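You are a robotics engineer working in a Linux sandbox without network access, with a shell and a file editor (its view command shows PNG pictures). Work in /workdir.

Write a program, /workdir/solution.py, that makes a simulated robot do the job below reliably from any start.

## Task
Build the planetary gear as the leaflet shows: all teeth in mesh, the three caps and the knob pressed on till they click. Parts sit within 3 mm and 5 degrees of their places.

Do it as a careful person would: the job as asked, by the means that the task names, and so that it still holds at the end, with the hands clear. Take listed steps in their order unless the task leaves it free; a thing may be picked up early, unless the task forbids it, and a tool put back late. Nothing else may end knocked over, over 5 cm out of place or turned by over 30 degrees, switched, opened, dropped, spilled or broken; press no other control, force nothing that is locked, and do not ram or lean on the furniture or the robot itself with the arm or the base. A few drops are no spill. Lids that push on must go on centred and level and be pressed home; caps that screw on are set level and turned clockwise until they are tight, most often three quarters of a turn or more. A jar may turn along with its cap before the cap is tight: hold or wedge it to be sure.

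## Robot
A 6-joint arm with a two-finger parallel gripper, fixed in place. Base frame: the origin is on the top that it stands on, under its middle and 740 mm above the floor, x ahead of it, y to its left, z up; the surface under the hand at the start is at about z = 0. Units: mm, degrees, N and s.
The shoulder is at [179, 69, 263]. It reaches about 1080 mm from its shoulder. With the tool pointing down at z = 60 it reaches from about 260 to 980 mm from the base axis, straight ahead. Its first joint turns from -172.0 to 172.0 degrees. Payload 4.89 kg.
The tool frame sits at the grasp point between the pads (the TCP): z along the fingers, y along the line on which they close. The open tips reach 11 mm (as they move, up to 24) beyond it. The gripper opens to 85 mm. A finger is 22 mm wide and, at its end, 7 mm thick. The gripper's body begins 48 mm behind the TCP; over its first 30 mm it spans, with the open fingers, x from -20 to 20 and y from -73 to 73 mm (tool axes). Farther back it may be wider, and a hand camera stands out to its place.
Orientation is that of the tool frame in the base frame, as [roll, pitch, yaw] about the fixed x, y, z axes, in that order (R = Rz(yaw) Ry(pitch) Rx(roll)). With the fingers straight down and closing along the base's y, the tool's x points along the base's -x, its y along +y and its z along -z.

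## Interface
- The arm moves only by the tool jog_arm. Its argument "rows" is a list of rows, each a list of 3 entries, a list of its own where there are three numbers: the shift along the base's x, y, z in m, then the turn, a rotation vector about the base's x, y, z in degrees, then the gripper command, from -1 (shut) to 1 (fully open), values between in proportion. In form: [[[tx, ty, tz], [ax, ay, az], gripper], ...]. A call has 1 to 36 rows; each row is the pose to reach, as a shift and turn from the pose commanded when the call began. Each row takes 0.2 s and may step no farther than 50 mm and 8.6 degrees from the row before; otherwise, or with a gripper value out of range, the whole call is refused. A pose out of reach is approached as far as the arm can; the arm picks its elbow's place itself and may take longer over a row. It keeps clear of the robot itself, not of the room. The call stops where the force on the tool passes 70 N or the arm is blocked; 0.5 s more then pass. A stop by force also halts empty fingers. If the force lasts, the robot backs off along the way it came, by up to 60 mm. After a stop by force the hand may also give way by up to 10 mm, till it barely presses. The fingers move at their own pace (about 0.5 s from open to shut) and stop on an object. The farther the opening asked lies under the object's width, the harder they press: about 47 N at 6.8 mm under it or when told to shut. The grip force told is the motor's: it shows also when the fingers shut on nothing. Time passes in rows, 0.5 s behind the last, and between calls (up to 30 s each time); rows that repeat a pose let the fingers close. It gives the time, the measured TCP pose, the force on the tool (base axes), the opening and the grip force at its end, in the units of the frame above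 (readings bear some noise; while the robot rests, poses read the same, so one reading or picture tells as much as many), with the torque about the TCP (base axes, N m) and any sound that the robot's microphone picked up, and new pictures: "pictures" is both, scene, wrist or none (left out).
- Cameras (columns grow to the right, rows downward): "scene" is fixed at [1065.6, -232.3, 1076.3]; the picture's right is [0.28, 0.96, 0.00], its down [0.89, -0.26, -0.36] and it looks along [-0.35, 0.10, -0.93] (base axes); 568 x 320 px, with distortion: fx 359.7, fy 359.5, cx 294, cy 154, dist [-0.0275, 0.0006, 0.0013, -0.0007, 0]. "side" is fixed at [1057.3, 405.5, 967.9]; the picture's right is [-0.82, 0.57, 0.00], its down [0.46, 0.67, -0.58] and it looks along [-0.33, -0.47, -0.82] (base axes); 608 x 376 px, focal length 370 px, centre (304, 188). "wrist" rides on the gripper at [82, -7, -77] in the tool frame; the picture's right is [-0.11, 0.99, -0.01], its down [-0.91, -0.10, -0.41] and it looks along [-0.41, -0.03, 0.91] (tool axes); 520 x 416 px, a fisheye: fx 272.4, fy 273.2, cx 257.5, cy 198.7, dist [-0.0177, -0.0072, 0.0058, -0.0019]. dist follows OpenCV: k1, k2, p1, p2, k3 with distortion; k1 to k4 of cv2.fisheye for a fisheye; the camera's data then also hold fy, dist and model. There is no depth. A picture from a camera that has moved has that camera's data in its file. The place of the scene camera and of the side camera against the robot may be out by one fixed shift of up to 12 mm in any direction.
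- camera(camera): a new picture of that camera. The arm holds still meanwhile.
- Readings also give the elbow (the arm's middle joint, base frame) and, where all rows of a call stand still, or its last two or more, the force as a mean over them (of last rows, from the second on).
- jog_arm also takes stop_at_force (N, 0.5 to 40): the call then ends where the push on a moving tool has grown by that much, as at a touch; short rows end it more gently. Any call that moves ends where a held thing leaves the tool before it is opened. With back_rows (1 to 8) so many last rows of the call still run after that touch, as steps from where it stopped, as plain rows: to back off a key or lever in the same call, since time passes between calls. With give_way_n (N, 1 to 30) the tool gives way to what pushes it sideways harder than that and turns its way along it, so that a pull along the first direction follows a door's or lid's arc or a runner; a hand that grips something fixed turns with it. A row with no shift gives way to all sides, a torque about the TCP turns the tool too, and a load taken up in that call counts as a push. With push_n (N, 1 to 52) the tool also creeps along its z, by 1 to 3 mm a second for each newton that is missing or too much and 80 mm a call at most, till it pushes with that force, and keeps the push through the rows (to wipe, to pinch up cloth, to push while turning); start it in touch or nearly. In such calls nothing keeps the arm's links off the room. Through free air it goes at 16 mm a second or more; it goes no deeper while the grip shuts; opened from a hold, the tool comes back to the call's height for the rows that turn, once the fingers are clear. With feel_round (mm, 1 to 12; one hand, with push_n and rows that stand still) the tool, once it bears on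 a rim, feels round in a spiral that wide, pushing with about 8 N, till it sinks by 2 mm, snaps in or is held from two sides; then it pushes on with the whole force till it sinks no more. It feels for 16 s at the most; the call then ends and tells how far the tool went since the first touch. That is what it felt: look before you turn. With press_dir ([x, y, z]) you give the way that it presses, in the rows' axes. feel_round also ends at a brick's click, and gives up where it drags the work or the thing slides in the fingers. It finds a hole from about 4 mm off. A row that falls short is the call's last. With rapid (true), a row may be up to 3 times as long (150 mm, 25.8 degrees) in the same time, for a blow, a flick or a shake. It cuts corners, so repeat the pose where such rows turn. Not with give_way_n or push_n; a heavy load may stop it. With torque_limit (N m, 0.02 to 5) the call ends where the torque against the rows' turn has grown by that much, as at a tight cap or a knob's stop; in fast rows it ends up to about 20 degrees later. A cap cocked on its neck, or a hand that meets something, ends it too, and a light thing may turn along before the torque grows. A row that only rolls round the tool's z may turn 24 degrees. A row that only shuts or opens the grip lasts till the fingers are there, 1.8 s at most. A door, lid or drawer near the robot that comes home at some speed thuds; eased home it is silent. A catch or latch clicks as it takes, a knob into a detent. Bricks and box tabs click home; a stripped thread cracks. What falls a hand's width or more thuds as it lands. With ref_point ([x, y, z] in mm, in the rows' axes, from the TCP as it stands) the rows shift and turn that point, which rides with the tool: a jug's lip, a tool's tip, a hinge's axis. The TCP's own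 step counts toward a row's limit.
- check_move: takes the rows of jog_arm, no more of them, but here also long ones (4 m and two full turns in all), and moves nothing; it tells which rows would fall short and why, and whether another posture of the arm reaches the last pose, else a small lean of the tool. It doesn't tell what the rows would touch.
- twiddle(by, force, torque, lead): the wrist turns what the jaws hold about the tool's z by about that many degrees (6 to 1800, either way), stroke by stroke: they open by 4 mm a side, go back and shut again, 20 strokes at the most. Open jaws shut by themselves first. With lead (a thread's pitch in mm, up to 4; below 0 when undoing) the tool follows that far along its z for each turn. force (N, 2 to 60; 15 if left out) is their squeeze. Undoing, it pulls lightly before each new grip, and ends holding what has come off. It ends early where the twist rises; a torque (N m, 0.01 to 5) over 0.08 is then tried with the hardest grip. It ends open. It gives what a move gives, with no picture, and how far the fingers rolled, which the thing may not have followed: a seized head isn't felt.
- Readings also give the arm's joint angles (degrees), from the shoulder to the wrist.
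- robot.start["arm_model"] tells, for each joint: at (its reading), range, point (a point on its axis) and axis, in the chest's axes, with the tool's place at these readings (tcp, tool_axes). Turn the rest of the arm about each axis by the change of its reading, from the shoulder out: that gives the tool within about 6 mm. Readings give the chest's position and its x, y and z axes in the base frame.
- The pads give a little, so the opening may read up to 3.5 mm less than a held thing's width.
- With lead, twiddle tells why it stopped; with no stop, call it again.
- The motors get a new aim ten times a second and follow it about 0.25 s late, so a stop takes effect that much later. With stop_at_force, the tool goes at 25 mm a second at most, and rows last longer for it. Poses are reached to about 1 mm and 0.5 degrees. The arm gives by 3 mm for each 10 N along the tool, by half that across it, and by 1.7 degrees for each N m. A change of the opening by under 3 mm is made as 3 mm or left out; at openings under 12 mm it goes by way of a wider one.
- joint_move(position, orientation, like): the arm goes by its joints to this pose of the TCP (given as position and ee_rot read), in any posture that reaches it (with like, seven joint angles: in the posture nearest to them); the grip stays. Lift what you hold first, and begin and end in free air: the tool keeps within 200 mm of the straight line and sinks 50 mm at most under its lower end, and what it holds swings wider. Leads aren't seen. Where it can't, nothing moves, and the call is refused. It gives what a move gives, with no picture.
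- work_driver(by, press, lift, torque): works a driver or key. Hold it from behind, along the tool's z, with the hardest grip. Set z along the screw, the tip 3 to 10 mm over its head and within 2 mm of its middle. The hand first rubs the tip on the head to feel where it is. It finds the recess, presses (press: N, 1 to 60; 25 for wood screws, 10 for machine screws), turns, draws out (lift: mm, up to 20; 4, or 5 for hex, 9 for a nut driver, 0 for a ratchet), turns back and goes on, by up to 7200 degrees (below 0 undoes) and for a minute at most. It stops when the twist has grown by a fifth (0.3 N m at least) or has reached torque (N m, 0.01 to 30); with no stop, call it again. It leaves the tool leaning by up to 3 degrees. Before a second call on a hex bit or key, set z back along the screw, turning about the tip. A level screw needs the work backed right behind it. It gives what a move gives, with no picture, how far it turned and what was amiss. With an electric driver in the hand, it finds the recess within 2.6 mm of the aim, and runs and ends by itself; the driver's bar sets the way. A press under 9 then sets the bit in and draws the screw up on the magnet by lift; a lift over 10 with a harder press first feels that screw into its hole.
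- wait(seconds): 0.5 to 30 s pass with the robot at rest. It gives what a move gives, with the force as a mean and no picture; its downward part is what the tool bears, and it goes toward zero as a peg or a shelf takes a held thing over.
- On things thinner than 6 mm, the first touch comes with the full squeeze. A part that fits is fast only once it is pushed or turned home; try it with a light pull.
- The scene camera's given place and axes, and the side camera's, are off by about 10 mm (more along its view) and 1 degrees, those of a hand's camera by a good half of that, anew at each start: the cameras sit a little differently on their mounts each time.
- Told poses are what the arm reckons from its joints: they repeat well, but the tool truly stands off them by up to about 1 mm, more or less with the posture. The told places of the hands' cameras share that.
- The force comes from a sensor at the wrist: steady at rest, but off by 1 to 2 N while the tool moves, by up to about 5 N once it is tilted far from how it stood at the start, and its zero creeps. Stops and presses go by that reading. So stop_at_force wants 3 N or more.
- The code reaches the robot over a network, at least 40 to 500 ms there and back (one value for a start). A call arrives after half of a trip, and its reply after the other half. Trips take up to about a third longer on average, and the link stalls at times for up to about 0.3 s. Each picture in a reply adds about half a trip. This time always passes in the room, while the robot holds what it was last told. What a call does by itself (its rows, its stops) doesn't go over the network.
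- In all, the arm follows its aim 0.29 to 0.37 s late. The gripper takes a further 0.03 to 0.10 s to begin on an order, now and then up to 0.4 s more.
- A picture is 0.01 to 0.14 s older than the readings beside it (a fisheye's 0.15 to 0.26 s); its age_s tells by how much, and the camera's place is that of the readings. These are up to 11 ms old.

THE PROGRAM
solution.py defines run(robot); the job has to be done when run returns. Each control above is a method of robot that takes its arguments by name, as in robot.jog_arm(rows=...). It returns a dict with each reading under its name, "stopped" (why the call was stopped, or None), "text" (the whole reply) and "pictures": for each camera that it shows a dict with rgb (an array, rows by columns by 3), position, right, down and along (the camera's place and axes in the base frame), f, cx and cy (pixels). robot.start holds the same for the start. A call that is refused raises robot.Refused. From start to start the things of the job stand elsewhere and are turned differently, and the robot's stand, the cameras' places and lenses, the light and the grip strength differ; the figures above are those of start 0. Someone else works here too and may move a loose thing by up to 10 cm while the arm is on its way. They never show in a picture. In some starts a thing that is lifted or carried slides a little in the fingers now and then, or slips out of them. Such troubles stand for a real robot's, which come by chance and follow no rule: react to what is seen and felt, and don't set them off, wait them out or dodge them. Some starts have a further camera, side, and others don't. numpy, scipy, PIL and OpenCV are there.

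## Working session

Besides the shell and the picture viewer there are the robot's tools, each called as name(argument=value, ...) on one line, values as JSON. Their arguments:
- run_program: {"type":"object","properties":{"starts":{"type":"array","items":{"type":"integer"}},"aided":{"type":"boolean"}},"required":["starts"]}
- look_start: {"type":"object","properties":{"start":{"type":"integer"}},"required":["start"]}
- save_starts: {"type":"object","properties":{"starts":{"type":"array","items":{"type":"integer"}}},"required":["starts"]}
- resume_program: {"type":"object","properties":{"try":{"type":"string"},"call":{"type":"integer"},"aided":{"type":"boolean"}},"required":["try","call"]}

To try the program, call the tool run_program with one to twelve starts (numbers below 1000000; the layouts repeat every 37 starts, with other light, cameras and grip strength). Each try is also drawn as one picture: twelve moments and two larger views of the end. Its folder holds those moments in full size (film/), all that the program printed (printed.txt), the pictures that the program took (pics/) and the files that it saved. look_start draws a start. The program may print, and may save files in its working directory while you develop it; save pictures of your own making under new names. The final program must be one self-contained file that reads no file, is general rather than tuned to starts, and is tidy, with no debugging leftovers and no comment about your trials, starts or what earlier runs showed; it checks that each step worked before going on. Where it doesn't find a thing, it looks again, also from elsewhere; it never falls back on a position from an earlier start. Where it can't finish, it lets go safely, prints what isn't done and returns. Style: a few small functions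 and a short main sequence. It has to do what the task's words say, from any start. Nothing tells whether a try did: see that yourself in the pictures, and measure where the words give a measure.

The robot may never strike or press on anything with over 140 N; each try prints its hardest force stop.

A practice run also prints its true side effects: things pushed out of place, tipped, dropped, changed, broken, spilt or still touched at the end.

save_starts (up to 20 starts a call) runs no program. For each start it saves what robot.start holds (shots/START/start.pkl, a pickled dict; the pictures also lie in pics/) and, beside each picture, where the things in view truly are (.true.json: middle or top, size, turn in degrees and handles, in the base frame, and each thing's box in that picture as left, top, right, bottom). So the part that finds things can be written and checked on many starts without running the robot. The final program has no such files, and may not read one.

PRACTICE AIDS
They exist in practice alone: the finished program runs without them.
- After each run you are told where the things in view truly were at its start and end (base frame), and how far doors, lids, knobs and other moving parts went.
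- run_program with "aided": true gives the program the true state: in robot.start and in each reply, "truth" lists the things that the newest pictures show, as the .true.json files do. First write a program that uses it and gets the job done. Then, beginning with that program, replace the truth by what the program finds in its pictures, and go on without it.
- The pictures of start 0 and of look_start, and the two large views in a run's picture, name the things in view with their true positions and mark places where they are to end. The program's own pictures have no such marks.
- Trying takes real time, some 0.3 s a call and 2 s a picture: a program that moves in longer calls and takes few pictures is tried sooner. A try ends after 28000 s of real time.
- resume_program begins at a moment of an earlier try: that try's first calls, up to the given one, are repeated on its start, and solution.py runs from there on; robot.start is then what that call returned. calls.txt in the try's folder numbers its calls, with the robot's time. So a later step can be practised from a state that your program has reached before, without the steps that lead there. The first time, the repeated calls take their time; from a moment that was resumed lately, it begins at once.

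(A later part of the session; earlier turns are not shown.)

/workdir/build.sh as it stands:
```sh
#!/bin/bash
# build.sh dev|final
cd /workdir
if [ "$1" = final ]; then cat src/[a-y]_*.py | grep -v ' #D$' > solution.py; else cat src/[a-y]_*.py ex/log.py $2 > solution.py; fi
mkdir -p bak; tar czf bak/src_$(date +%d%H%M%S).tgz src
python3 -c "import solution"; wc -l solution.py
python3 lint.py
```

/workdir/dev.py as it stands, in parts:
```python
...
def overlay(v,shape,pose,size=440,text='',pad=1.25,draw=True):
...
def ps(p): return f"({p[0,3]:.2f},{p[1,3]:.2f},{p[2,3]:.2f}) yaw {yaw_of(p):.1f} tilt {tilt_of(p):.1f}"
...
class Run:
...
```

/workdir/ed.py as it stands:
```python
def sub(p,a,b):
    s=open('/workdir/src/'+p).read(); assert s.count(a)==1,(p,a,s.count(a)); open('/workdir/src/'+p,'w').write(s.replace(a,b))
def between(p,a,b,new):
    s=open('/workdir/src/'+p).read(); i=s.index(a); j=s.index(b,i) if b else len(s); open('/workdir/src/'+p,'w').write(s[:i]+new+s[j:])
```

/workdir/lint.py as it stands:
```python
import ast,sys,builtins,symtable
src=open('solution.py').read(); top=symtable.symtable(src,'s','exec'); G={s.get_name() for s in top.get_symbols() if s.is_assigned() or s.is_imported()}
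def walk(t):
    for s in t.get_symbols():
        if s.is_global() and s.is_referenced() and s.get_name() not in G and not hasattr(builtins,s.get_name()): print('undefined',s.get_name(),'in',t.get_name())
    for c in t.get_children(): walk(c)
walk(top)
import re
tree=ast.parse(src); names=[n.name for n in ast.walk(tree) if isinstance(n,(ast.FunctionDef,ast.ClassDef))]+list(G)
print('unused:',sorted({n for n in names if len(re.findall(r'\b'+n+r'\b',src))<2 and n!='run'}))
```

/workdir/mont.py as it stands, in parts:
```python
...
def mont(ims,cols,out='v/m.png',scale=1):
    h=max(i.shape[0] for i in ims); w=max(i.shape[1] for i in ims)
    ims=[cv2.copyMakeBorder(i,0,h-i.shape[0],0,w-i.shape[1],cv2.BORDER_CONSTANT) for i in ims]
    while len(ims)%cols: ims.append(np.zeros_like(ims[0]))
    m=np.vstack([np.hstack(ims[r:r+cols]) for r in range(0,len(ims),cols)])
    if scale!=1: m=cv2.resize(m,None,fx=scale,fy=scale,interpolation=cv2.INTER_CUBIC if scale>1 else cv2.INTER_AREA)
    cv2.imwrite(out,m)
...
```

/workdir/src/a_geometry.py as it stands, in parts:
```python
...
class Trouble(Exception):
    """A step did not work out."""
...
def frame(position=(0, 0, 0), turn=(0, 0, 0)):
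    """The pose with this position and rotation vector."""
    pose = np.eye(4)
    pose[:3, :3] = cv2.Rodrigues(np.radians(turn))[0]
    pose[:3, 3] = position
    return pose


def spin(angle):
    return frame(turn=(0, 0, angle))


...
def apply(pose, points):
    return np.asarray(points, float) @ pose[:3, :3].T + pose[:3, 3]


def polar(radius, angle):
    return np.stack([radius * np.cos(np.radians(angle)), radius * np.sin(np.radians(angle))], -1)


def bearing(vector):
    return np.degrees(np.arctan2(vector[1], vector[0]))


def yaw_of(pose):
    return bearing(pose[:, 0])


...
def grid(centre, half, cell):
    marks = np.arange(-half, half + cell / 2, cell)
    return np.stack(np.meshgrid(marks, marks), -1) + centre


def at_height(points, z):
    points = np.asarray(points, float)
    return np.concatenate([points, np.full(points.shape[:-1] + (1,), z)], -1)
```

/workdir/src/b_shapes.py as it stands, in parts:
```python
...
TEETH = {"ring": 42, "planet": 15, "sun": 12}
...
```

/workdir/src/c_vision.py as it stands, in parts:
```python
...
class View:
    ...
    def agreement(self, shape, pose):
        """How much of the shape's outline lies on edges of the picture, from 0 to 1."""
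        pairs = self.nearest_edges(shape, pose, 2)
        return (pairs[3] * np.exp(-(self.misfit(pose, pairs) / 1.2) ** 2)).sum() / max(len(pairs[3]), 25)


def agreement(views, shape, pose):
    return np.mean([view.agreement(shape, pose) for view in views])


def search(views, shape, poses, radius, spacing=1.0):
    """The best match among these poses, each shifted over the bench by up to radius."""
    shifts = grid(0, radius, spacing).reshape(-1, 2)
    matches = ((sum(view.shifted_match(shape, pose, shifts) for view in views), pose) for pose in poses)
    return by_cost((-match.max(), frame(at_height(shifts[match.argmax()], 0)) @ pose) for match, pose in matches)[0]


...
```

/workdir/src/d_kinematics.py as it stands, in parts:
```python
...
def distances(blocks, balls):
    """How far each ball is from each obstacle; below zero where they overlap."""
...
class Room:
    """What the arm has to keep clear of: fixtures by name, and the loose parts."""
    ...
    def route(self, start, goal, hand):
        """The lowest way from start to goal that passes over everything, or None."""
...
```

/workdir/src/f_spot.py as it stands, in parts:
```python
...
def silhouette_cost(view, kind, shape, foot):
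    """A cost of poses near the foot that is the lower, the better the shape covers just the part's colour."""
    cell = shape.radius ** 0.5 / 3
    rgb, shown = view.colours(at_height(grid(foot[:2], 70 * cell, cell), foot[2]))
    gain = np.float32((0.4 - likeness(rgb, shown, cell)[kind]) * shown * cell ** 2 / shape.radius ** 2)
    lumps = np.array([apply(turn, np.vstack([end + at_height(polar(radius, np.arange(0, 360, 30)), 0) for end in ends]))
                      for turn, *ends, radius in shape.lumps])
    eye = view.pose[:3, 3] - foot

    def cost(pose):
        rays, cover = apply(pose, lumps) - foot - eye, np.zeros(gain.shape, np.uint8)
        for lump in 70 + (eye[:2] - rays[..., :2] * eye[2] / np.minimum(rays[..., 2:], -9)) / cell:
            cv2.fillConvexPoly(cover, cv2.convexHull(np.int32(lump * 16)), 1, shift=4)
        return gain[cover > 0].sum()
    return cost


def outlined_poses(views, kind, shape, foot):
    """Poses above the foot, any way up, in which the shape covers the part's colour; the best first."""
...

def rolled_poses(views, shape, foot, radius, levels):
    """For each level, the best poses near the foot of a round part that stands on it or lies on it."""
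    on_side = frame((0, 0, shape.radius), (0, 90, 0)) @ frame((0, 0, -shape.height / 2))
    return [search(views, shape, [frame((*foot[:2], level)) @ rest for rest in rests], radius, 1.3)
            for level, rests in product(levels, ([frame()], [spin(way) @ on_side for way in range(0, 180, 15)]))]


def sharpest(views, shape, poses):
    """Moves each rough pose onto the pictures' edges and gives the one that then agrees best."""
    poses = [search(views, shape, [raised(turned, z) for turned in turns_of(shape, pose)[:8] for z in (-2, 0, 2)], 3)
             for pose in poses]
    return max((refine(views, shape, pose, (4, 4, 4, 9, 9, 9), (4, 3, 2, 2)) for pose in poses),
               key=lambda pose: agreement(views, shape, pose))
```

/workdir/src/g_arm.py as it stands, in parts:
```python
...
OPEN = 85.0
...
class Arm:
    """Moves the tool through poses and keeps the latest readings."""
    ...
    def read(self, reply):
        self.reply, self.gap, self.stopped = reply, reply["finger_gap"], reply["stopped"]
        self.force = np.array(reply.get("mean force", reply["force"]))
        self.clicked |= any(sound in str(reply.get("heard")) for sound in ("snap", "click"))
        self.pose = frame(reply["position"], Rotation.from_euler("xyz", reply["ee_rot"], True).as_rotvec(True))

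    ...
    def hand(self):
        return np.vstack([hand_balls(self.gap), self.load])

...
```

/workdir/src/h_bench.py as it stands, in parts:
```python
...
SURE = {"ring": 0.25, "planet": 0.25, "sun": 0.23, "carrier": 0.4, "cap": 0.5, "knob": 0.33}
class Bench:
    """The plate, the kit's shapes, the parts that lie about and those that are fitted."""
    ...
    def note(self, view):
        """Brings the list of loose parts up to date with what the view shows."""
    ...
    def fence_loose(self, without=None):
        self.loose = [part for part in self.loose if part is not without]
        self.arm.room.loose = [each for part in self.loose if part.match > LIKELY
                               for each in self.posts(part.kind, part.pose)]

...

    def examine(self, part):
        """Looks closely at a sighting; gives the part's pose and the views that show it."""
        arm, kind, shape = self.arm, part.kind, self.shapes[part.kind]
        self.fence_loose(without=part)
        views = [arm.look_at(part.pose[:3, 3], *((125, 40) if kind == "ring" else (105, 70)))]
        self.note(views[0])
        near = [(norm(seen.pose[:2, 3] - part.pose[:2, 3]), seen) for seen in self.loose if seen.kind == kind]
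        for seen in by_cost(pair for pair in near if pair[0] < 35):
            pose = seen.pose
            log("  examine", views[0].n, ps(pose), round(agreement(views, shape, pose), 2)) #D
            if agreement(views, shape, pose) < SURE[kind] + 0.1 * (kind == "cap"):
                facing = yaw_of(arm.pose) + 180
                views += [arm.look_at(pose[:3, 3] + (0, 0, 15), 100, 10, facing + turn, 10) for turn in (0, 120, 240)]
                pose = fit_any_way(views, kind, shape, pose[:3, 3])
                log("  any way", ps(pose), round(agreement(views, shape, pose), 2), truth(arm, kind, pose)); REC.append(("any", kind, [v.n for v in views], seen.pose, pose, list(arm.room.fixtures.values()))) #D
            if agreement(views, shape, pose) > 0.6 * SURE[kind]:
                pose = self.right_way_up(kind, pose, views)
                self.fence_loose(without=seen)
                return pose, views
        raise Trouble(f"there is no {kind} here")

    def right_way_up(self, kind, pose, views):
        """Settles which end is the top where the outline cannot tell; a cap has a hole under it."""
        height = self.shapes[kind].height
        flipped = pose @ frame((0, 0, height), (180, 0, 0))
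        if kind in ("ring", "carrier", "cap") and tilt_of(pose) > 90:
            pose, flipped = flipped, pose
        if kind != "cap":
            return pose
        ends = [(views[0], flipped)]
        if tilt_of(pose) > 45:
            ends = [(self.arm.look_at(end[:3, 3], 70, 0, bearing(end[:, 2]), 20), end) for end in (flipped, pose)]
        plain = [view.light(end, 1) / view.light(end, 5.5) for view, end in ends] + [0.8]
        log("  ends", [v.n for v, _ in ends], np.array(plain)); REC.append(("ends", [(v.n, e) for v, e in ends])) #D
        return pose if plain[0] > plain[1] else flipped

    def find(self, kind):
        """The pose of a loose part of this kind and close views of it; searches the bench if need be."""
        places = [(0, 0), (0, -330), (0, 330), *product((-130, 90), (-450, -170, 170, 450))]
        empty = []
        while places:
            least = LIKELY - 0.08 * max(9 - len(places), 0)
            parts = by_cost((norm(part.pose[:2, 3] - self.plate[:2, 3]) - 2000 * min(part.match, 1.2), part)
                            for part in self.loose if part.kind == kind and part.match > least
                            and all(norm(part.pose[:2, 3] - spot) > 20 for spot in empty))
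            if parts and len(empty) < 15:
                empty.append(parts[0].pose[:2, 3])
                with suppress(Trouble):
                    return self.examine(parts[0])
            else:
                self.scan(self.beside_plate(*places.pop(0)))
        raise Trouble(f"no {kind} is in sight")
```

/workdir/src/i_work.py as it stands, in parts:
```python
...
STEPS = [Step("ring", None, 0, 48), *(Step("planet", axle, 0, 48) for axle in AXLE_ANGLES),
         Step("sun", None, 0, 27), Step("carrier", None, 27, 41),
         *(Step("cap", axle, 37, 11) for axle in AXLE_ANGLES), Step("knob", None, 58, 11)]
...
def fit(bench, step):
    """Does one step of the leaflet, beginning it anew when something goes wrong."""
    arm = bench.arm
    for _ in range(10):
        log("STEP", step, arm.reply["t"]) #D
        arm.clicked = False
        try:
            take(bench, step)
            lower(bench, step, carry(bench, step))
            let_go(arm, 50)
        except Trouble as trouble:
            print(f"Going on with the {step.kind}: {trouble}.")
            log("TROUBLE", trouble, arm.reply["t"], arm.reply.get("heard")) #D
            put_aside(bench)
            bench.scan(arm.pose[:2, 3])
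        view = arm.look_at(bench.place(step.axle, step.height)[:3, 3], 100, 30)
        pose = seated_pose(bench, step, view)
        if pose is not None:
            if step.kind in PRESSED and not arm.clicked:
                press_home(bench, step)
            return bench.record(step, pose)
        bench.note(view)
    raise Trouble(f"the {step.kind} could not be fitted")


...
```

View /workdir/v/m.png

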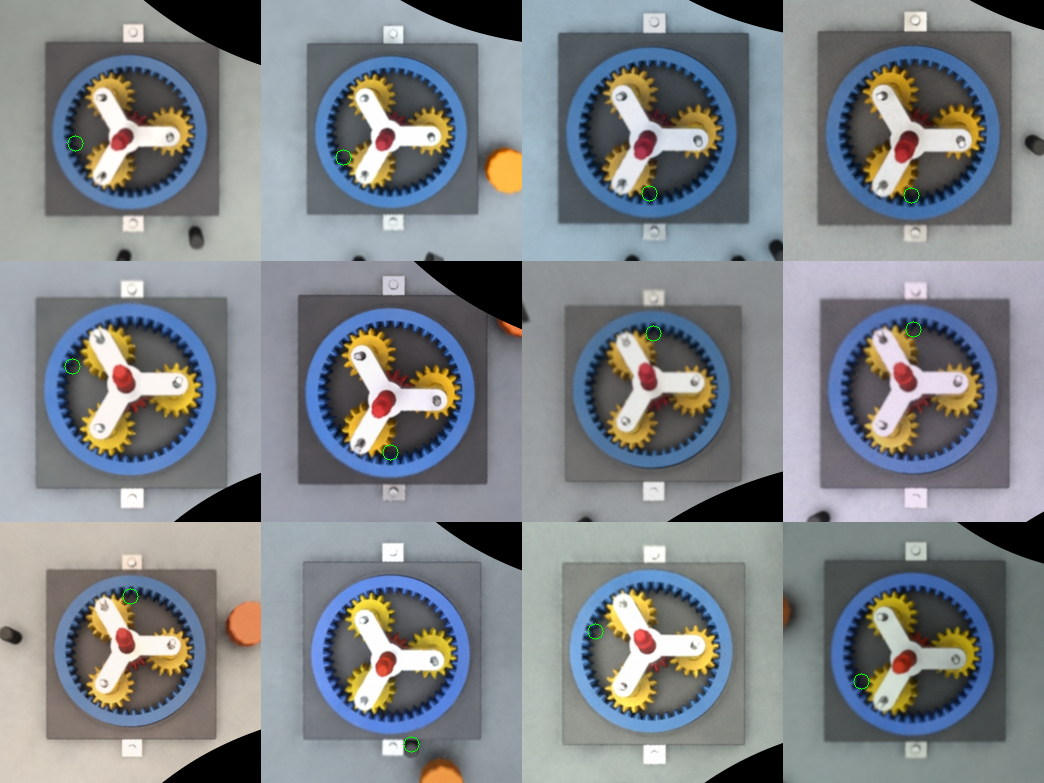

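```bash
cd /workdir && python3 - <<'E'
from ed import *
sub('f_spot.py','''    lumps = np.array([apply(turn, np.vstack([end + at_height(polar(radius, np.arange(0, 360, 30)), 0) for end in ends]))
                      for turn, *ends, radius in shape.lumps])
''','''    circle = at_height(polar(0.87 if kind in TEETH else 1, np.arange(0, 360, 30)), 0)
    lumps = np.array([apply(turn, np.vstack([end + radius * circle for end in ends]))
                      for turn, *ends, radius in shape.lumps])
''')
between('f_spot.py','def rolled_poses','def sharpest','''def rolled_poses(views, shape, feet):
    """Poses in which a small round part may stand or lie near one of the feet; the best first."""
    on_side = frame((0, 0, shape.radius), (0, 90, 0)) @ frame((0, 0, -shape.height / 2))
    poses = (search(views, shape, [frame(foot) @ rest for rest in rests], 12, 1.2)
             for foot, rests in product(feet, ([frame()], [spin(way) @ on_side for way in range(0, 180, 18)])))
    return by_cost((-agreement(views, shape, pose), pose) for pose in poses)


''')
between('h_bench.py','    def examine(','    def right_way_up','''    def room_at(self, points):
        """How far each point is from the nearest fixture."""
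        return distances(list(self.arm.room.fixtures.values()), at_height(points, 0)).min(0)

    def examine(self, part):
        """Looks closely at a sighting; gives the part's pose and the views that show it."""
        kind = part.kind
        self.fence_loose(without=part)
        view = self.arm.look_at(part.pose[:3, 3], *((125, 40) if kind == "ring" else (105, 70)))
        self.note(view)
        near = [(norm(seen.pose[:2, 3] - part.pose[:2, 3]), seen) for seen in self.loose if seen.kind == kind]
        for seen in by_cost(pair for pair in near if pair[0] < 35):
            plain = view.agreement(self.shapes[kind], seen.pose) > SURE[kind] + 0.1 * (kind == "cap")
            log("  examine", view.n, ps(seen.pose), round(view.agreement(self.shapes[kind], seen.pose), 2)) #D
            pose, views = (seen.pose, [view]) if plain else self.look_round(kind, seen.pose[:2, 3], 10, view)
            self.fence_loose(without=seen)
            return self.right_way_up(kind, pose, view), views
        raise Trouble(f"there is no {kind} here")

    def look_round(self, kind, spot, spread, above):
        """Finds a part that lies any way up near the spot, by views from all sides."""
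        shape, facing, foot = self.shapes[kind], yaw_of(self.arm.pose) + 180, at_height(spot, self.level)
        views = [above] + [self.arm.look_at(foot + (0, 0, 15), 80 + shape.radius, 10, facing + turn, -10)
                           for turn in (0, 120, 240)]
        if kind == "cap":
            feet = np.vstack([at_height(grid(spot, spread, 20).reshape(-1, 2), self.level + height * self.scale)
                              for height in (0, 11.5, 25.5)])
            poses = rolled_poses(views, shape, feet[np.abs(self.room_at(feet + (0, 0, 8)) - 6) < 11])
        else:
            poses = outlined_poses(views, kind, shape, foot)
        poses.sort(key=lambda pose: self.room_at(apply(pose, shape.some_rims)).min() < -5)
        pose = sharpest(views, shape, poses[:10])
        log("  any way", views[-1].n, ps(pose), round(agreement(views, shape, pose), 2), truth(self.arm, kind, pose)); REC.append(("any", kind, [v.n for v in views], (spot, spread), pose, list(self.arm.room.fixtures.values()))) #D
        if agreement(views, shape, pose) < 0.6 * SURE[kind]:
            raise Trouble(f"there is no {kind} here")
        return pose, views

''')
sub('h_bench.py','def right_way_up(self, kind, pose, views):','def right_way_up(self, kind, pose, above):')
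sub('h_bench.py','ends = [(views[0], flipped)]','ends = [(above, flipped)]')
sub('h_bench.py','70, 0, bearing(end[:, 2]), 20)','60, 0, bearing(end[:, 2]), -32)')
sub('h_bench.py','''        raise Trouble(f"no {kind} is in sight")
''','''        return self.find_on_plate(kind)

    def find_on_plate(self, kind):
        """Looks for a part that has fallen among the gears, where its colour may not stand out."""
        view = self.arm.look_at(self.plate[:3, 3], 125, 70)
        pose, views = self.look_round(kind, self.plate[:2, 3], 100, view)
        return self.right_way_up(kind, pose, view), views
''')
E
cat > ex/drop.py <<'E'


# practice harness: the fingers are opened somewhere on the way to the seat
import random
PLAN={}
_travel=Arm.travel; _carry=carry; _fit=fit
def carry(bench,step):
    arm=bench.arm
    if not PLAN:
        rnd=random.Random(int(abs(sum(arm.robot.start['position']))*10)+SALT)
        PLAN.update({s:(rnd.random()<CHANCE[s.kind],rnd.uniform(.15,1)) for s in STEPS})
    go,at=PLAN[step]
    if not go: return _carry(bench,step)
    def travel(s,goal):
        Arm.travel=_travel; PLAN[step]=(False,0)
        path=s.room.route(s.aim,goal,s.hand()); P=np.array([(p@s.held)[:2,3] for p in [s.aim]+path])
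        d=np.cumsum(norm(np.diff(P,axis=0),axis=1)); k=min(int(np.searchsorted(d,max(at*d[-1],d[-1]-(1-at)*250))),len(path)-2)
        rows=s.rows(path[:k+1][:34]); rows+=[rows[-1][:2]+[min(1.,rows[-1][2]+.6)]]*2
        s.read(s.robot.jog_arm(rows=rows)); s.aim=s.pose; s.opening=min(OPEN,s.opening+25)
        log("HARNESS drop",step.kind,ps(s.pose@s.held),'from plate',round(norm((s.pose@s.held)[:2,3]-bench.plate[:2,3])))
        raise Trouble("the part slipped out of the fingers")
    Arm.travel=travel
    try: return _carry(bench,step)
    finally: Arm.travel=_travel
SALT=1
CHANCE=dict(ring=.3,planet=.15,sun=.3,carrier=.3,cap=.4,knob=.6)
E
sed -i 's/for _ in range(10):/for _ in range(7):/' src/i_work.py
./build.sh dev ex/drop.py
cat > t19.py <<'E'
from dev import *
def redo(R,e):
    _,kind,ns,seen,pose,fx=e
    spot,spread=seen if isinstance(seen,tuple) else (seen[:2,3],10)
    V=[R.view(n) for n in ns]; it=iter(V[1:])
    b=Bench.__new__(Bench); b.shapes,b.level,b.scale,b.plate=R.shapes,R.level,R.scale,R.plate
    class A: 
        pose=np.eye(4); room=Room()
        def look_at(s,*a): return next(it)
    b.arm=A(); b.arm.room.fixtures=dict(enumerate(fx))
    REC.clear()
    with suppress(Trouble): b.look_round(kind,spot,spread,V[0])
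    return V,REC[-1][4]
REC=[]
def log(*a): pass
def truth(*a): return ''
import dev; dev.log=log; dev.truth=truth; dev.REC=REC
if __name__=='__main__':
  ims=[]
  for name,sl in (('017_start28',slice(1,2)),('017_start1',slice(0,2))):
    R=Run(name)
    for e in [e for e in R.rec if e[0]=='any'][sl]:
      t=time.time(); V,pose=redo(R,e); sh=R.shapes[e[1]]; print(time.time()-t,ps(pose),agreement(V,sh,pose))
      for v in V: ims.append(overlay(v,sh,pose,260,f'{v.n} {v.agreement(sh,pose):.2f}',pad=1.8))
  mont(ims,4)
E
OMP_NUM_THREADS=1 python3 t19.py
```

```text
1360 solution.py
unused: ['__getattr__', '_fit']
1.6583504676818848 (600.02,150.60,-4.39) yaw 145.5 tilt 89.0 0.4184382506894749
5.2461512088775635 (731.22,217.21,6.09) yaw 113.3 tilt 0.2 0.39331000271104943
5.1238439083099365 (731.15,217.05,5.77) yaw 16.7 tilt 0.2 0.39731290358152116
```

```bash
cd /workdir && cat >> ex/drop.py <<'E'
_take=take; T0={}
def take(bench,step):
    t=bench.arm.reply['t']
    if t-T0.setdefault(step,t)>330: raise RuntimeError('harness: step takes too long')
    return _take(bench,step)
E
./build.sh dev ex/drop.py
```

```text
1365 solution.py
unused: ['__getattr__', '_fit']
```

run_program(starts=[0,1,2,3,4,6,8,9,10,11,15,21], aided=true)

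```text
start 0: the program ran to its end; ended at 1241 s after 616 calls; force stops 0; side effects: none; picture: runs/018_start0/film.png
truly, at the start (base frame, mm): ring gear middle [602.0, -367.0, 7.0], turned 136.0 degrees; planet gear middle [665.0, 136.0, 12.0], turned -172.0 degrees; planet gear middle [748.0, 91.0, 12.0], turned -109.0 degrees; planet gear middle [748.0, 312.0, 12.0], turned 110.0 degrees; sun gear middle [839.0, 28.0, 32.0], turned 37.0 degrees; planet carrier middle [606.0, 334.0, 5.0], turned 49.0 degrees; axle cap middle [818.0, -100.0, 7.0], turned -146.0 degrees; axle cap middle [571.0, -173.0, 7.0], turned -103.0 degrees; axle cap middle [645.0, -206.0, 7.0], turned 154.0 degrees; drive knob middle [524.0, 62.0, 11.0], turned -47.0 degrees
truly, at the end (base frame, mm): ring gear middle [649.0, -65.0, 18.0], turned -142.0 degrees; planet gear middle [665.0, -100.0, 24.0], turned 92.0 degrees; planet gear middle [610.0, -61.0, 24.0], turned 165.0 degrees; planet gear middle [672.0, -33.0, 24.0], turned 167.0 degrees; sun gear middle [649.0, -65.0, 44.0], turned 36.0 degrees; planet carrier middle [655.0, -57.0, 41.0], turned -36.0 degrees; axle cap middle [665.0, -100.0, 54.0], turned 128.0 degrees; axle cap middle [671.0, -33.0, 54.0], turned 88.0 degrees; axle cap middle [610.0, -61.0, 54.0], turned 77.0 degrees; drive knob middle [636.0, -22.0, 33.0], turned -38.0 degrees; gear leaflet middle [365.0, 20.0, 143.0], turned 84.0 degrees
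Going on with the ring: the part slipped out of the fingers.
Going on with the planet: the part slipped out of the fingers.
Going on with the sun: the part slipped out of the fingers.
Going on with the cap: the part slipped out of the fingers.
Going on with the cap: the cap has to be stood upright first.
Going on with the knob: the part slipped out of the fingers.
Going on with the knob: the hand cannot get at the knob.
Going on with the knob: the hand cannot get at the knob.
Going on with the knob: the hand cannot get at the knob.
Going on with the knob: the hand cannot get at the knob.
8, in run
    try: _run(Counted(robot))
         ~~~~^^^^^^^^^^^^^^^^
  File "solution.py", line 1289, in run
    fit(bench, todo[0])
    ~~~^^^^^^^^^^^^^^^^
  File "solution.py", line 1265, in fit
    take(bench, step)
    ~~~~^^^^^^^^^^^^^
  File "solution.py", line 1364, in take
    if t-T0.setdefault(step,t)>330: raise RuntimeError('harness: step takes too long')
                                    ^^^^^^^^^^^^^^^^^^^^^^^^^^^^^^^^^^^^^^^^^^^^^^^^^^
RuntimeError: harness: step takes too long

start 1: the program ran to its end; ended at 751 s after 418 calls; force stops 0; side effects: none; picture: runs/018_start1/film.png
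truly, at the start (base frame, mm): ring gear middle [683.0, -172.0, 0.0], turned 49.0 degrees; planet gear middle [805.0, 622.0, 6.0], turned -87.0 degrees; planet gear middle [783.0, 319.0, 6.0], turned 43.0 degrees; planet gear middle [626.0, 331.0, 6.0], turned 61.0 degrees; sun gear middle [686.0, 33.0, 26.0], turned -141.0 degrees; planet carrier middle [674.0, 509.0, -2.0], turned 21.0 degrees; axle cap middle [899.0, 239.0, 1.0], turned -138.0 degrees; axle cap middle [761.0, 51.0, 1.0], turned -52.0 degrees; axle cap middle [872.0, 54.0, 1.0], turned -90.0 degrees; drive knob middle [910.0, 557.0, 5.0], turned -106.0 degrees; gear leaflet middle [461.0, 272.0, 124.0], turned 83.0 degrees
truly, at the end (base frame, mm): ring gear middle [747.0, 187.0, 12.0], turned 92.0 degrees; planet gear middle [769.0, 220.0, 17.0], turned -121.0 degrees; planet gear middle [707.0, 190.0, 17.0], turned -48.0 degrees; planet gear middle [764.0, 152.0, 17.0], turned 48.0 degrees; sun gear middle [747.0, 187.0, 38.0], turned -113.0 degrees; planet carrier middle [753.0, 195.0, 36.0], turned -34.0 degrees; axle cap middle [707.0, 190.0, 49.0], turned -6.0 degrees; axle cap middle [769.0, 220.0, 49.0], turned 56.0 degrees; axle cap middle [764.0, 151.0, 49.0], turned -95.0 degrees; drive knob middle [747.0, 187.0, 83.0], turned 117.0 degrees; gear leaflet middle [462.0, 272.0, 124.0], turned 83.0 degrees
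Going on with the cap: the part slipped out of the fingers.
Going on with the cap: the cap has to be stood upright first.
Going on with the knob: the part slipped out of the fingers.
Stopped: the knob did not click. Not fitted: knob.

start 2: the program ran to its end; ended at 1001 s after 593 calls; force stops 0; side effects: none; picture: runs/018_start2/film.png
truly, at the start (base frame, mm): ring gear middle [766.0, -301.0, 1.0], turned 164.0 degrees; planet gear middle [82.0, -249.0, 6.0], turned -26.0 degrees; planet gear middle [931.0, -199.0, 6.0], turned 50.0 degrees; planet gear middle [336.0, -147.0, 6.0], turned 142.0 degrees; sun gear middle [538.0, -48.0, 26.0], turned 41.0 degrees; planet carrier middle [341.0, -6.0, -1.0], turned -111.0 degrees; axle cap middle [855.0, -155.0, 2.0], turned -76.0 degrees; axle cap middle [233.0, -228.0, 2.0], turned -85.0 degrees; axle cap middle [665.0, -204.0, 2.0], turned 98.0 degrees; drive knob middle [540.0, -345.0, 6.0], turned 100.0 degrees
truly, at the end (base frame, mm): ring gear middle [515.0, -225.0, 12.0], turned -158.0 degrees; planet gear middle [484.0, -201.0, 18.0], turned 82.0 degrees; planet gear middle [550.0, -209.0, 18.0], turned -16.0 degrees; planet gear middle [510.0, -262.0, 18.0], turned -133.0 degrees; sun gear middle [514.0, -224.0, 37.0], turned 39.0 degrees; planet carrier middle [513.0, -234.0, 35.0], turned 173.0 degrees; axle cap middle [550.0, -209.0, 48.0], turned -86.0 degrees; axle cap middle [484.0, -201.0, 48.0], turned 86.0 degrees; axle cap middle [510.0, -262.0, 48.0], turned -26.0 degrees; drive knob middle [548.0, -254.0, 24.0], turned -150.0 degrees; gear leaflet middle [561.0, -509.0, 126.0], turned 173.0 degrees
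Going on with the planet: the part slipped out of the fingers.
Going on with the carrier: the part slipped out of the fingers.
Going on with the cap: the part slipped out of the fingers.
Going on with the cap: the cap has to be stood upright first.
Going on with the knob: the part slipped out of the fingers.
Going on with the knob: the hand cannot get at the knob.
Going on with the knob: the hand cannot get at the knob.
Going on with the knob: the hand cannot get at the knob.
Going on with the knob: the hand cannot get at the knob.
Going on with the knob: the hand cannot get at the knob.
Going on with the knob: the hand cannot get at the knob.
Stopped: the knob could not be fitted. Not fitted: knob.

start 3: the program ran to its end; ended at 562 s after 347 calls; force stops 0; side effects: pg sun was dropped, not set down; picture: runs/018_start3/film.png
truly, at the start (base frame, mm): ring gear middle [876.0, -349.0, 4.0], turned -177.0 degrees; planet gear middle [447.0, -419.0, 10.0], turned 6.0 degrees; planet gear middle [408.0, -234.0, 10.0], turned 36.0 degrees; planet gear middle [359.0, -389.0, 10.0], turned 53.0 degrees; sun gear middle [585.0, -433.0, 33.0], turned 155.0 degrees; planet carrier middle [259.0, -232.0, 2.0], turned -1.0 degrees; axle cap middle [729.0, 0.0, 5.0], turned 112.0 degrees; axle cap middle [742.0, -344.0, 5.0], turned 24.0 degrees; axle cap middle [594.0, -144.0, 5.0], turned 146.0 degrees; drive knob middle [494.0, -103.0, 9.0], turned 123.0 degrees; gear leaflet middle [530.0, -570.0, 136.0], turned 178.0 degrees
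truly, at the end (base frame, mm): ring gear middle [541.0, -291.0, 17.0], turned 147.0 degrees; planet gear middle [580.0, -272.0, 23.0], turned -35.0 degrees; planet gear middle [539.0, -334.0, 23.0], turned 133.0 degrees; planet gear middle [505.0, -268.0, 23.0], turned 109.0 degrees; sun gear middle [541.0, -291.0, 46.0], turned 166.0 degrees; planet carrier middle [532.0, -286.0, 43.0], turned 58.0 degrees; axle cap middle [505.0, -268.0, 57.0], turned -122.0 degrees; axle cap middle [579.0, -271.0, 57.0], turned -43.0 degrees; axle cap middle [539.0, -334.0, 57.0], turned 21.0 degrees; drive knob middle [541.0, -291.0, 84.0], turned 107.0 degrees; gear leaflet middle [530.0, -570.0, 136.0], turned 178.0 degrees
Going on with the planet: the part slipped out of the fingers.
Going on with the sun: the part slipped out of the fingers.
Going on with the cap: the part slipped out of the fingers.
The planetary gear is built.

start 4: the program ran to its end; ended at 1299 s after 647 calls; force stops 0; side effects: none; picture: runs/018_start4/film.png
truly, at the start (base frame, mm): ring gear middle [580.0, -540.0, 7.0], turned 175.0 degrees; planet gear middle [783.0, -203.0, 14.0], turned 47.0 degrees; planet gear middle [723.0, 159.0, 14.0], turned 15.0 degrees; planet gear middle [830.0, -24.0, 14.0], turned 54.0 degrees; sun gear middle [864.0, -323.0, 36.0], turned 150.0 degrees; planet carrier middle [539.0, 47.0, 5.0], turned 108.0 degrees; axle cap middle [525.0, -310.0, 8.0], turned 3.0 degrees; axle cap middle [684.0, -324.0, 8.0], turned -153.0 degrees; axle cap middle [567.0, -327.0, 8.0], turned -11.0 degrees; drive knob middle [717.0, 39.0, 12.0], turned 101.0 degrees; gear leaflet middle [370.0, -155.0, 122.0], turned 90.0 degrees
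truly, at the end (base frame, mm): ring gear middle [657.0, -174.0, 20.0], turned 18.0 degrees; planet gear middle [613.0, -175.0, 26.0], turned 95.0 degrees; planet gear middle [676.0, -137.0, 26.0], turned 70.0 degrees; planet gear middle [678.0, -211.0, 26.0], turned -23.0 degrees; sun gear middle [656.0, -175.0, 48.0], turned 48.0 degrees; planet carrier middle [645.0, -174.0, 46.0], turned 91.0 degrees; axle cap middle [677.0, -137.0, 60.0], turned 129.0 degrees; axle cap middle [613.0, -175.0, 60.0], turned 122.0 degrees; axle cap middle [678.0, -211.0, 60.0], turned -24.0 degrees; drive knob middle [696.0, -166.0, 34.0], turned -149.0 degrees; gear leaflet middle [370.0, -155.0, 122.0], turned 90.0 degrees
Going on with the ring: the part slipped out of the fingers.
Going on with the sun: the part slipped out of the fingers.
Going on with the sun: the sun has to be stood upright first.
Going on with the carrier: the carrier has moved.
Going on with the carrier: the part slipped out of the fingers.
Going on with the cap: the part slipped out of the fingers.
Going on with the knob: the part slipped out of the fingers.
Going on with the knob: the fingers did not get hold of the part.
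Going on with the knob: the hand cannot get at the knob.
Going on with the knob: the hand cannot get at the knob.
8, in run
    try: _run(Counted(robot))
         ~~~~^^^^^^^^^^^^^^^^
  File "solution.py", line 1289, in run
    fit(bench, todo[0])
    ~~~^^^^^^^^^^^^^^^^
  File "solution.py", line 1265, in fit
    take(bench, step)
    ~~~~^^^^^^^^^^^^^
  File "solution.py", line 1364, in take
    if t-T0.setdefault(step,t)>330: raise RuntimeError('harness: step takes too long')
                                    ^^^^^^^^^^^^^^^^^^^^^^^^^^^^^^^^^^^^^^^^^^^^^^^^^^
RuntimeError: harness: step takes too long

start 6: the program ran to its end; ended at 1011 s after 501 calls; force stops 0; side effects: none; picture: runs/018_start6/film.png
truly, at the start (base frame, mm): ring gear middle [271.0, 826.0, 2.0], turned -14.0 degrees; planet gear middle [89.0, 157.0, 8.0], turned -128.0 degrees; planet gear middle [59.0, 589.0, 8.0], turned 106.0 degrees; planet gear middle [26.0, 366.0, 8.0], turned 122.0 degrees; sun gear middle [335.0, 413.0, 30.0], turned -64.0 degrees; planet carrier middle [374.0, 182.0, 0.0], turned -102.0 degrees; axle cap middle [341.0, 611.0, 3.0], turned 126.0 degrees; axle cap middle [213.0, 963.0, 3.0], turned -6.0 degrees; axle cap middle [149.0, 763.0, 3.0], turned -22.0 degrees; drive knob middle [250.0, 279.0, 7.0], turned -167.0 degrees; gear leaflet middle [494.0, 599.0, 126.0], turned -83.0 degrees
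truly, at the end (base frame, mm): ring gear middle [216.0, 582.0, 14.0], turned -106.0 degrees; planet gear middle [197.0, 542.0, 21.0], turned -148.0 degrees; planet gear middle [258.0, 585.0, 21.0], turned 92.0 degrees; planet gear middle [191.0, 617.0, 21.0], turned -149.0 degrees; sun gear middle [216.0, 582.0, 43.0], turned -44.0 degrees; planet carrier middle [226.0, 583.0, 40.0], turned -85.0 degrees; axle cap middle [258.0, 585.0, 55.0], turned 102.0 degrees; axle cap middle [197.0, 542.0, 55.0], turned 15.0 degrees; axle cap middle [191.0, 617.0, 55.0], turned 45.0 degrees; drive knob middle [216.0, 582.0, 82.0], turned -120.0 degrees; gear leaflet middle [494.0, 599.0, 126.0], turned -83.0 degrees
Going on with the ring: the part slipped out of the fingers.
Going on with the carrier: the part slipped out of the fingers.
Going on with the cap: the part slipped out of the fingers.
Going on with the cap: the cap has to be stood upright first.
Going on with the knob: the part slipped out of the fingers.
Going on with the knob: the knob has to be stood upright first.
Going on with the knob: the knob has to be stood upright first.
The planetary gear is built.

start 8: the program ran to its end; ended at 1097 s after 612 calls; force stops 0; side effects: none; picture: runs/018_start8/film.png
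truly, at the start (base frame, mm): ring gear middle [672.0, -12.0, -2.0], turned 174.0 degrees; planet gear middle [668.0, 504.0, 5.0], turned -173.0 degrees; planet gear middle [831.0, 413.0, 5.0], turned 154.0 degrees; planet gear middle [733.0, 417.0, 5.0], turned -98.0 degrees; sun gear middle [847.0, 56.0, 27.0], turned 18.0 degrees; planet carrier middle [908.0, 194.0, -4.0], turned -64.0 degrees; axle cap middle [963.0, 56.0, 0.0], turned 124.0 degrees; axle cap middle [907.0, -26.0, 0.0], turned 103.0 degrees; axle cap middle [825.0, -10.0, 0.0], turned -107.0 degrees; drive knob middle [822.0, 640.0, 4.0], turned -104.0 degrees; gear leaflet middle [469.0, 235.0, 116.0], turned 87.0 degrees
truly, at the end (base frame, mm): ring gear middle [745.0, 224.0, 11.0], turned 100.0 degrees; planet gear middle [768.0, 261.0, 17.0], turned 113.0 degrees; planet gear middle [765.0, 188.0, 17.0], turned -175.0 degrees; planet gear middle [703.0, 226.0, 17.0], turned -102.0 degrees; sun gear middle [745.0, 225.0, 39.0], turned 50.0 degrees; planet carrier middle [751.0, 234.0, 37.0], turned -32.0 degrees; axle cap middle [782.0, 178.0, 27.0], turned -131.0 degrees; axle cap middle [765.0, 188.0, 51.0], turned 129.0 degrees; axle cap middle [703.0, 226.0, 51.0], turned 137.0 degrees; drive knob middle [822.0, 640.0, 4.0], turned -104.0 degrees; gear leaflet middle [469.0, 235.0, 116.0], turned 87.0 degrees
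Going on with the sun: the part slipped out of the fingers.
Going on with the sun: the sun has to be stood upright first.
Going on with the cap: the part slipped out of the fingers.
Going on with the cap: the part slipped out of the fingers.
Going on with the cap: there is no cap here.
Going on with the cap: there is no cap here.
Going on with the cap: there is no cap here.
Going on with the cap: there is no cap here.
8, in run
    try: _run(Counted(robot))
         ~~~~^^^^^^^^^^^^^^^^
  File "solution.py", line 1289, in run
    fit(bench, todo[0])
    ~~~^^^^^^^^^^^^^^^^
  File "solution.py", line 1265, in fit
    take(bench, step)
    ~~~~^^^^^^^^^^^^^
  File "solution.py", line 1364, in take
    if t-T0.setdefault(step,t)>330: raise RuntimeError('harness: step takes too long')
                                    ^^^^^^^^^^^^^^^^^^^^^^^^^^^^^^^^^^^^^^^^^^^^^^^^^^
RuntimeError: harness: step takes too long

start 9: the program ran to its end; ended at 899 s after 558 calls; force stops 0; side effects: none; picture: runs/018_start9/film.png
truly, at the start (base frame, mm): ring gear middle [691.0, -7.0, 2.0], turned 90.0 degrees; planet gear middle [848.0, 583.0, 8.0], turned -150.0 degrees; planet gear middle [883.0, -185.0, 8.0], turned 174.0 degrees; planet gear middle [910.0, 425.0, 8.0], turned 174.0 degrees; sun gear middle [882.0, 93.0, 29.0], turned -49.0 degrees; planet carrier middle [602.0, 618.0, 0.0], turned 172.0 degrees; axle cap middle [915.0, 260.0, 3.0], turned 45.0 degrees; axle cap middle [975.0, -39.0, 3.0], turned -29.0 degrees; axle cap middle [882.0, 371.0, 3.0], turned -126.0 degrees; drive knob middle [949.0, 354.0, 7.0], turned -149.0 degrees; gear leaflet middle [470.0, 256.0, 138.0], turned 85.0 degrees
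truly, at the end (base frame, mm): ring gear middle [748.0, 234.0, 14.0], turned -32.0 degrees; planet gear middle [765.0, 198.0, 20.0], turned -83.0 degrees; planet gear middle [770.0, 267.0, 20.0], turned 156.0 degrees; planet gear middle [708.0, 237.0, 20.0], turned -82.0 degrees; sun gear middle [748.0, 234.0, 41.0], turned -41.0 degrees; planet carrier middle [752.0, 225.0, 38.0], turned -154.0 degrees; axle cap middle [765.0, 198.0, 52.0], turned -116.0 degrees; axle cap middle [770.0, 267.0, 52.0], turned -19.0 degrees; axle cap middle [708.0, 238.0, 52.0], turned -135.0 degrees; drive knob middle [748.0, 235.0, 86.0], turned 43.0 degrees; gear leaflet middle [469.0, 257.0, 138.0], turned 85.0 degrees
Going on with the cap: the part slipped out of the fingers.
Going on with the cap: the cap has to be stood upright first.
Going on with the cap: the part slipped out of the fingers.
Going on with the cap: the cap has to be stood upright first.
Going on with the cap: the cap has moved.
Going on with the cap: the cap has to be stood upright first.
Going on with the knob: the part slipped out of the fingers.
Stopped: the knob did not click. Not fitted: knob.

start 10: the program ran to its end; ended at 858 s after 480 calls; force stops 0; side effects: none; picture: runs/018_start10/film.png
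truly, at the start (base frame, mm): ring gear middle [563.0, -372.0, 0.0], turned -152.0 degrees; planet gear middle [775.0, 200.0, 7.0], turned -93.0 degrees; planet gear middle [615.0, 94.0, 7.0], turned 52.0 degrees; planet gear middle [802.0, 309.0, 7.0], turned -5.0 degrees; sun gear middle [817.0, -90.0, 28.0], turned -105.0 degrees; planet carrier middle [583.0, 277.0, -2.0], turned -140.0 degrees; axle cap middle [748.0, -312.0, 1.0], turned -159.0 degrees; axle cap middle [678.0, -218.0, 1.0], turned 10.0 degrees; axle cap middle [869.0, -289.0, 1.0], turned 6.0 degrees; drive knob middle [553.0, 41.0, 5.0], turned -139.0 degrees; gear leaflet middle [398.0, -22.0, 126.0], turned 84.0 degrees
truly, at the end (base frame, mm): ring gear middle [675.0, -50.0, 13.0], turned -24.0 degrees; planet gear middle [692.0, -88.0, 19.0], turned -129.0 degrees; planet gear middle [634.0, -45.0, 19.0], turned 16.0 degrees; planet gear middle [700.0, -15.0, 19.0], turned 86.0 degrees; sun gear middle [675.0, -49.0, 41.0], turned -78.0 degrees; planet carrier middle [680.0, -59.0, 38.0], turned -156.0 degrees; axle cap middle [634.0, -45.0, 52.0], turned -163.0 degrees; axle cap middle [651.0, -98.0, 14.0], turned -51.0 degrees; axle cap middle [693.0, -88.0, 52.0], turned 42.0 degrees; drive knob middle [553.0, 41.0, 5.0], turned -139.0 degrees; gear leaflet middle [396.0, -22.0, 126.0], turned 84.0 degrees
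Going on with the planet: the part slipped out of the fingers.
Going on with the cap: the part slipped out of the fingers.
Going on with the cap: the fingers met something beside the part.
Going on with the cap: the cap has moved.
8, in run
    try: _run(Counted(robot))
         ~~~~^^^^^^^^^^^^^^^^
  File "solution.py", line 1289, in run
    fit(bench, todo[0])
    ~~~^^^^^^^^^^^^^^^^
  File "solution.py", line 1265, in fit
    take(bench, step)
    ~~~~^^^^^^^^^^^^^
  File "solution.py", line 1364, in take
    if t-T0.setdefault(step,t)>330: raise RuntimeError('harness: step takes too long')
                                    ^^^^^^^^^^^^^^^^^^^^^^^^^^^^^^^^^^^^^^^^^^^^^^^^^^
RuntimeError: harness: step takes too long

start 11: the program ran to its end; ended at 1033 s after 510 calls; force stops 0; side effects: none; picture: runs/018_start11/film.png
truly, at the start (base frame, mm): ring gear middle [874.0, -188.0, -1.0], turned -62.0 degrees; planet gear middle [473.0, 49.0, 5.0], turned -29.0 degrees; planet gear middle [291.0, -243.0, 5.0], turned -65.0 degrees; planet gear middle [483.0, -350.0, 5.0], turned 99.0 degrees; sun gear middle [728.0, -182.0, 26.0], turned -110.0 degrees; planet carrier middle [266.0, -375.0, -3.0], turned -98.0 degrees; axle cap middle [612.0, -358.0, 0.0], turned 119.0 degrees; axle cap middle [714.0, -250.0, 0.0], turned -22.0 degrees; axle cap middle [746.0, -342.0, 0.0], turned -73.0 degrees; drive knob middle [475.0, -77.0, 4.0], turned 17.0 degrees
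truly, at the end (base frame, mm): ring gear middle [555.0, -208.0, 11.0], turned -153.0 degrees; planet gear middle [518.0, -192.0, 17.0], turned -71.0 degrees; planet gear middle [589.0, -185.0, 17.0], turned -23.0 degrees; planet gear middle [559.0, -250.0, 17.0], turned -96.0 degrees; sun gear middle [556.0, -209.0, 39.0], turned -102.0 degrees; planet carrier middle [564.0, -203.0, 36.0], turned -55.0 degrees; axle cap middle [559.0, -249.0, 49.0], turned 66.0 degrees; axle cap middle [518.0, -192.0, 49.0], turned 8.0 degrees; axle cap middle [588.0, -185.0, 49.0], turned -49.0 degrees; drive knob middle [556.0, -209.0, 75.0], turned -7.0 degrees; gear leaflet middle [569.0, -501.0, 125.0], turned -176.0 degrees
Going on with the planet: the part slipped out of the fingers.
Going on with the planet: the part slipped out of the fingers.
Going on with the planet: the planet has moved.
Going on with the planet: the planet has moved.
Going on with the planet: the part slipped out of the fingers.
Going on with the cap: the part slipped out of the fingers.
Going on with the cap: the cap has to be stood upright first.
The planetary gear is built.

start 15: the program ran to its end; ended at 911 s after 537 calls; force stops 0; side effects: none; picture: runs/018_start15/film.png
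truly, at the start (base frame, mm): ring gear middle [698.0, -48.0, 3.0], turned -147.0 degrees; planet gear middle [579.0, 457.0, 9.0], turned -34.0 degrees; planet gear middle [780.0, 568.0, 9.0], turned 53.0 degrees; planet gear middle [830.0, 688.0, 9.0], turned 45.0 degrees; sun gear middle [863.0, 174.0, 31.0], turned -5.0 degrees; planet carrier middle [599.0, 611.0, 1.0], turned -142.0 degrees; axle cap middle [938.0, 104.0, 4.0], turned 62.0 degrees; axle cap middle [877.0, 327.0, 4.0], turned -92.0 degrees; axle cap middle [704.0, 129.0, 4.0], turned -13.0 degrees; drive knob middle [931.0, 525.0, 8.0], turned 0.0 degrees; gear leaflet middle [445.0, 171.0, 122.0], turned 88.0 degrees
truly, at the end (base frame, mm): ring gear middle [732.0, 300.0, 15.0], turned -111.0 degrees; planet gear middle [691.0, 298.0, 22.0], turned -25.0 degrees; planet gear middle [754.0, 264.0, 22.0], turned 95.0 degrees; planet gear middle [752.0, 337.0, 22.0], turned -26.0 degrees; sun gear middle [732.0, 300.0, 43.0], turned -9.0 degrees; planet carrier middle [738.0, 291.0, 41.0], turned -148.0 degrees; axle cap middle [754.0, 264.0, 54.0], turned 113.0 degrees; axle cap middle [690.0, 299.0, 54.0], turned 48.0 degrees; axle cap middle [752.0, 337.0, 54.0], turned 55.0 degrees; drive knob middle [732.0, 300.0, 80.0], turned 123.0 degrees; gear leaflet middle [444.0, 172.0, 122.0], turned 89.0 degrees
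Going on with the ring: the part slipped out of the fingers.
Going on with the planet: the part slipped out of the fingers.
Going on with the cap: the part slipped out of the fingers.
Going on with the cap: the cap has to be stood upright first.
Going on with the cap: the part slipped out of the fingers.
Going on with the knob: the part slipped out of the fingers.
Going on with the knob: the knob has to be stood upright first.
Going on with the knob: the knob has to be stood upright first.
The planetary gear is built.

start 21: the program ran to its end; ended at 620 s after 351 calls; force stops 0; side effects: none; picture: runs/018_start21/film.png
truly, at the start (base frame, mm): ring gear middle [644.0, 45.0, -2.0], turned 98.0 degrees; planet gear middle [856.0, 341.0, 4.0], turned 177.0 degrees; planet gear middle [808.0, 425.0, 4.0], turned 13.0 degrees; planet gear middle [640.0, 421.0, 4.0], turned -99.0 degrees; sun gear middle [544.0, 349.0, 25.0], turned 20.0 degrees; planet carrier middle [659.0, 537.0, -4.0], turned 122.0 degrees; axle cap middle [783.0, -35.0, -1.0], turned 162.0 degrees; axle cap middle [680.0, 700.0, -1.0], turned 110.0 degrees; axle cap middle [836.0, 214.0, -1.0], turned 162.0 degrees; drive knob middle [759.0, 126.0, 3.0], turned 165.0 degrees; gear leaflet middle [412.0, 311.0, 114.0], turned 88.0 degrees
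truly, at the end (base frame, mm): ring gear middle [698.0, 275.0, 10.0], turned 113.0 degrees; planet gear middle [719.0, 241.0, 16.0], turned -168.0 degrees; planet gear middle [717.0, 312.0, 16.0], turned 24.0 degrees; planet gear middle [656.0, 273.0, 16.0], turned -168.0 degrees; sun gear middle [704.0, 328.0, 24.0], turned -61.0 degrees; planet carrier middle [659.0, 537.0, -4.0], turned 122.0 degrees; axle cap middle [783.0, -35.0, -1.0], turned 162.0 degrees; axle cap middle [680.0, 700.0, -1.0], turned 110.0 degrees; axle cap middle [836.0, 214.0, -1.0], turned 162.0 degrees; drive knob middle [759.0, 125.0, 3.0], turned 165.0 degrees; gear leaflet middle [412.0, 311.0, 114.0], turned 88.0 degrees
Going on with the ring: the part slipped out of the fingers.
Going on with the sun: the part slipped out of the fingers.
Going on with the sun: the hand cannot get at the sun.
Going on with the sun: the hand cannot get at the sun.
Going on with the sun: the hand cannot get at the sun.
Going on with the sun: the hand cannot get at the sun.
Going on with the sun: the hand cannot get at the sun.
Going on with the sun: the hand cannot get at the sun.
Stopped: the sun could not be fitted. Not fitted: sun, carrier, cap, cap, cap, knob.
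```

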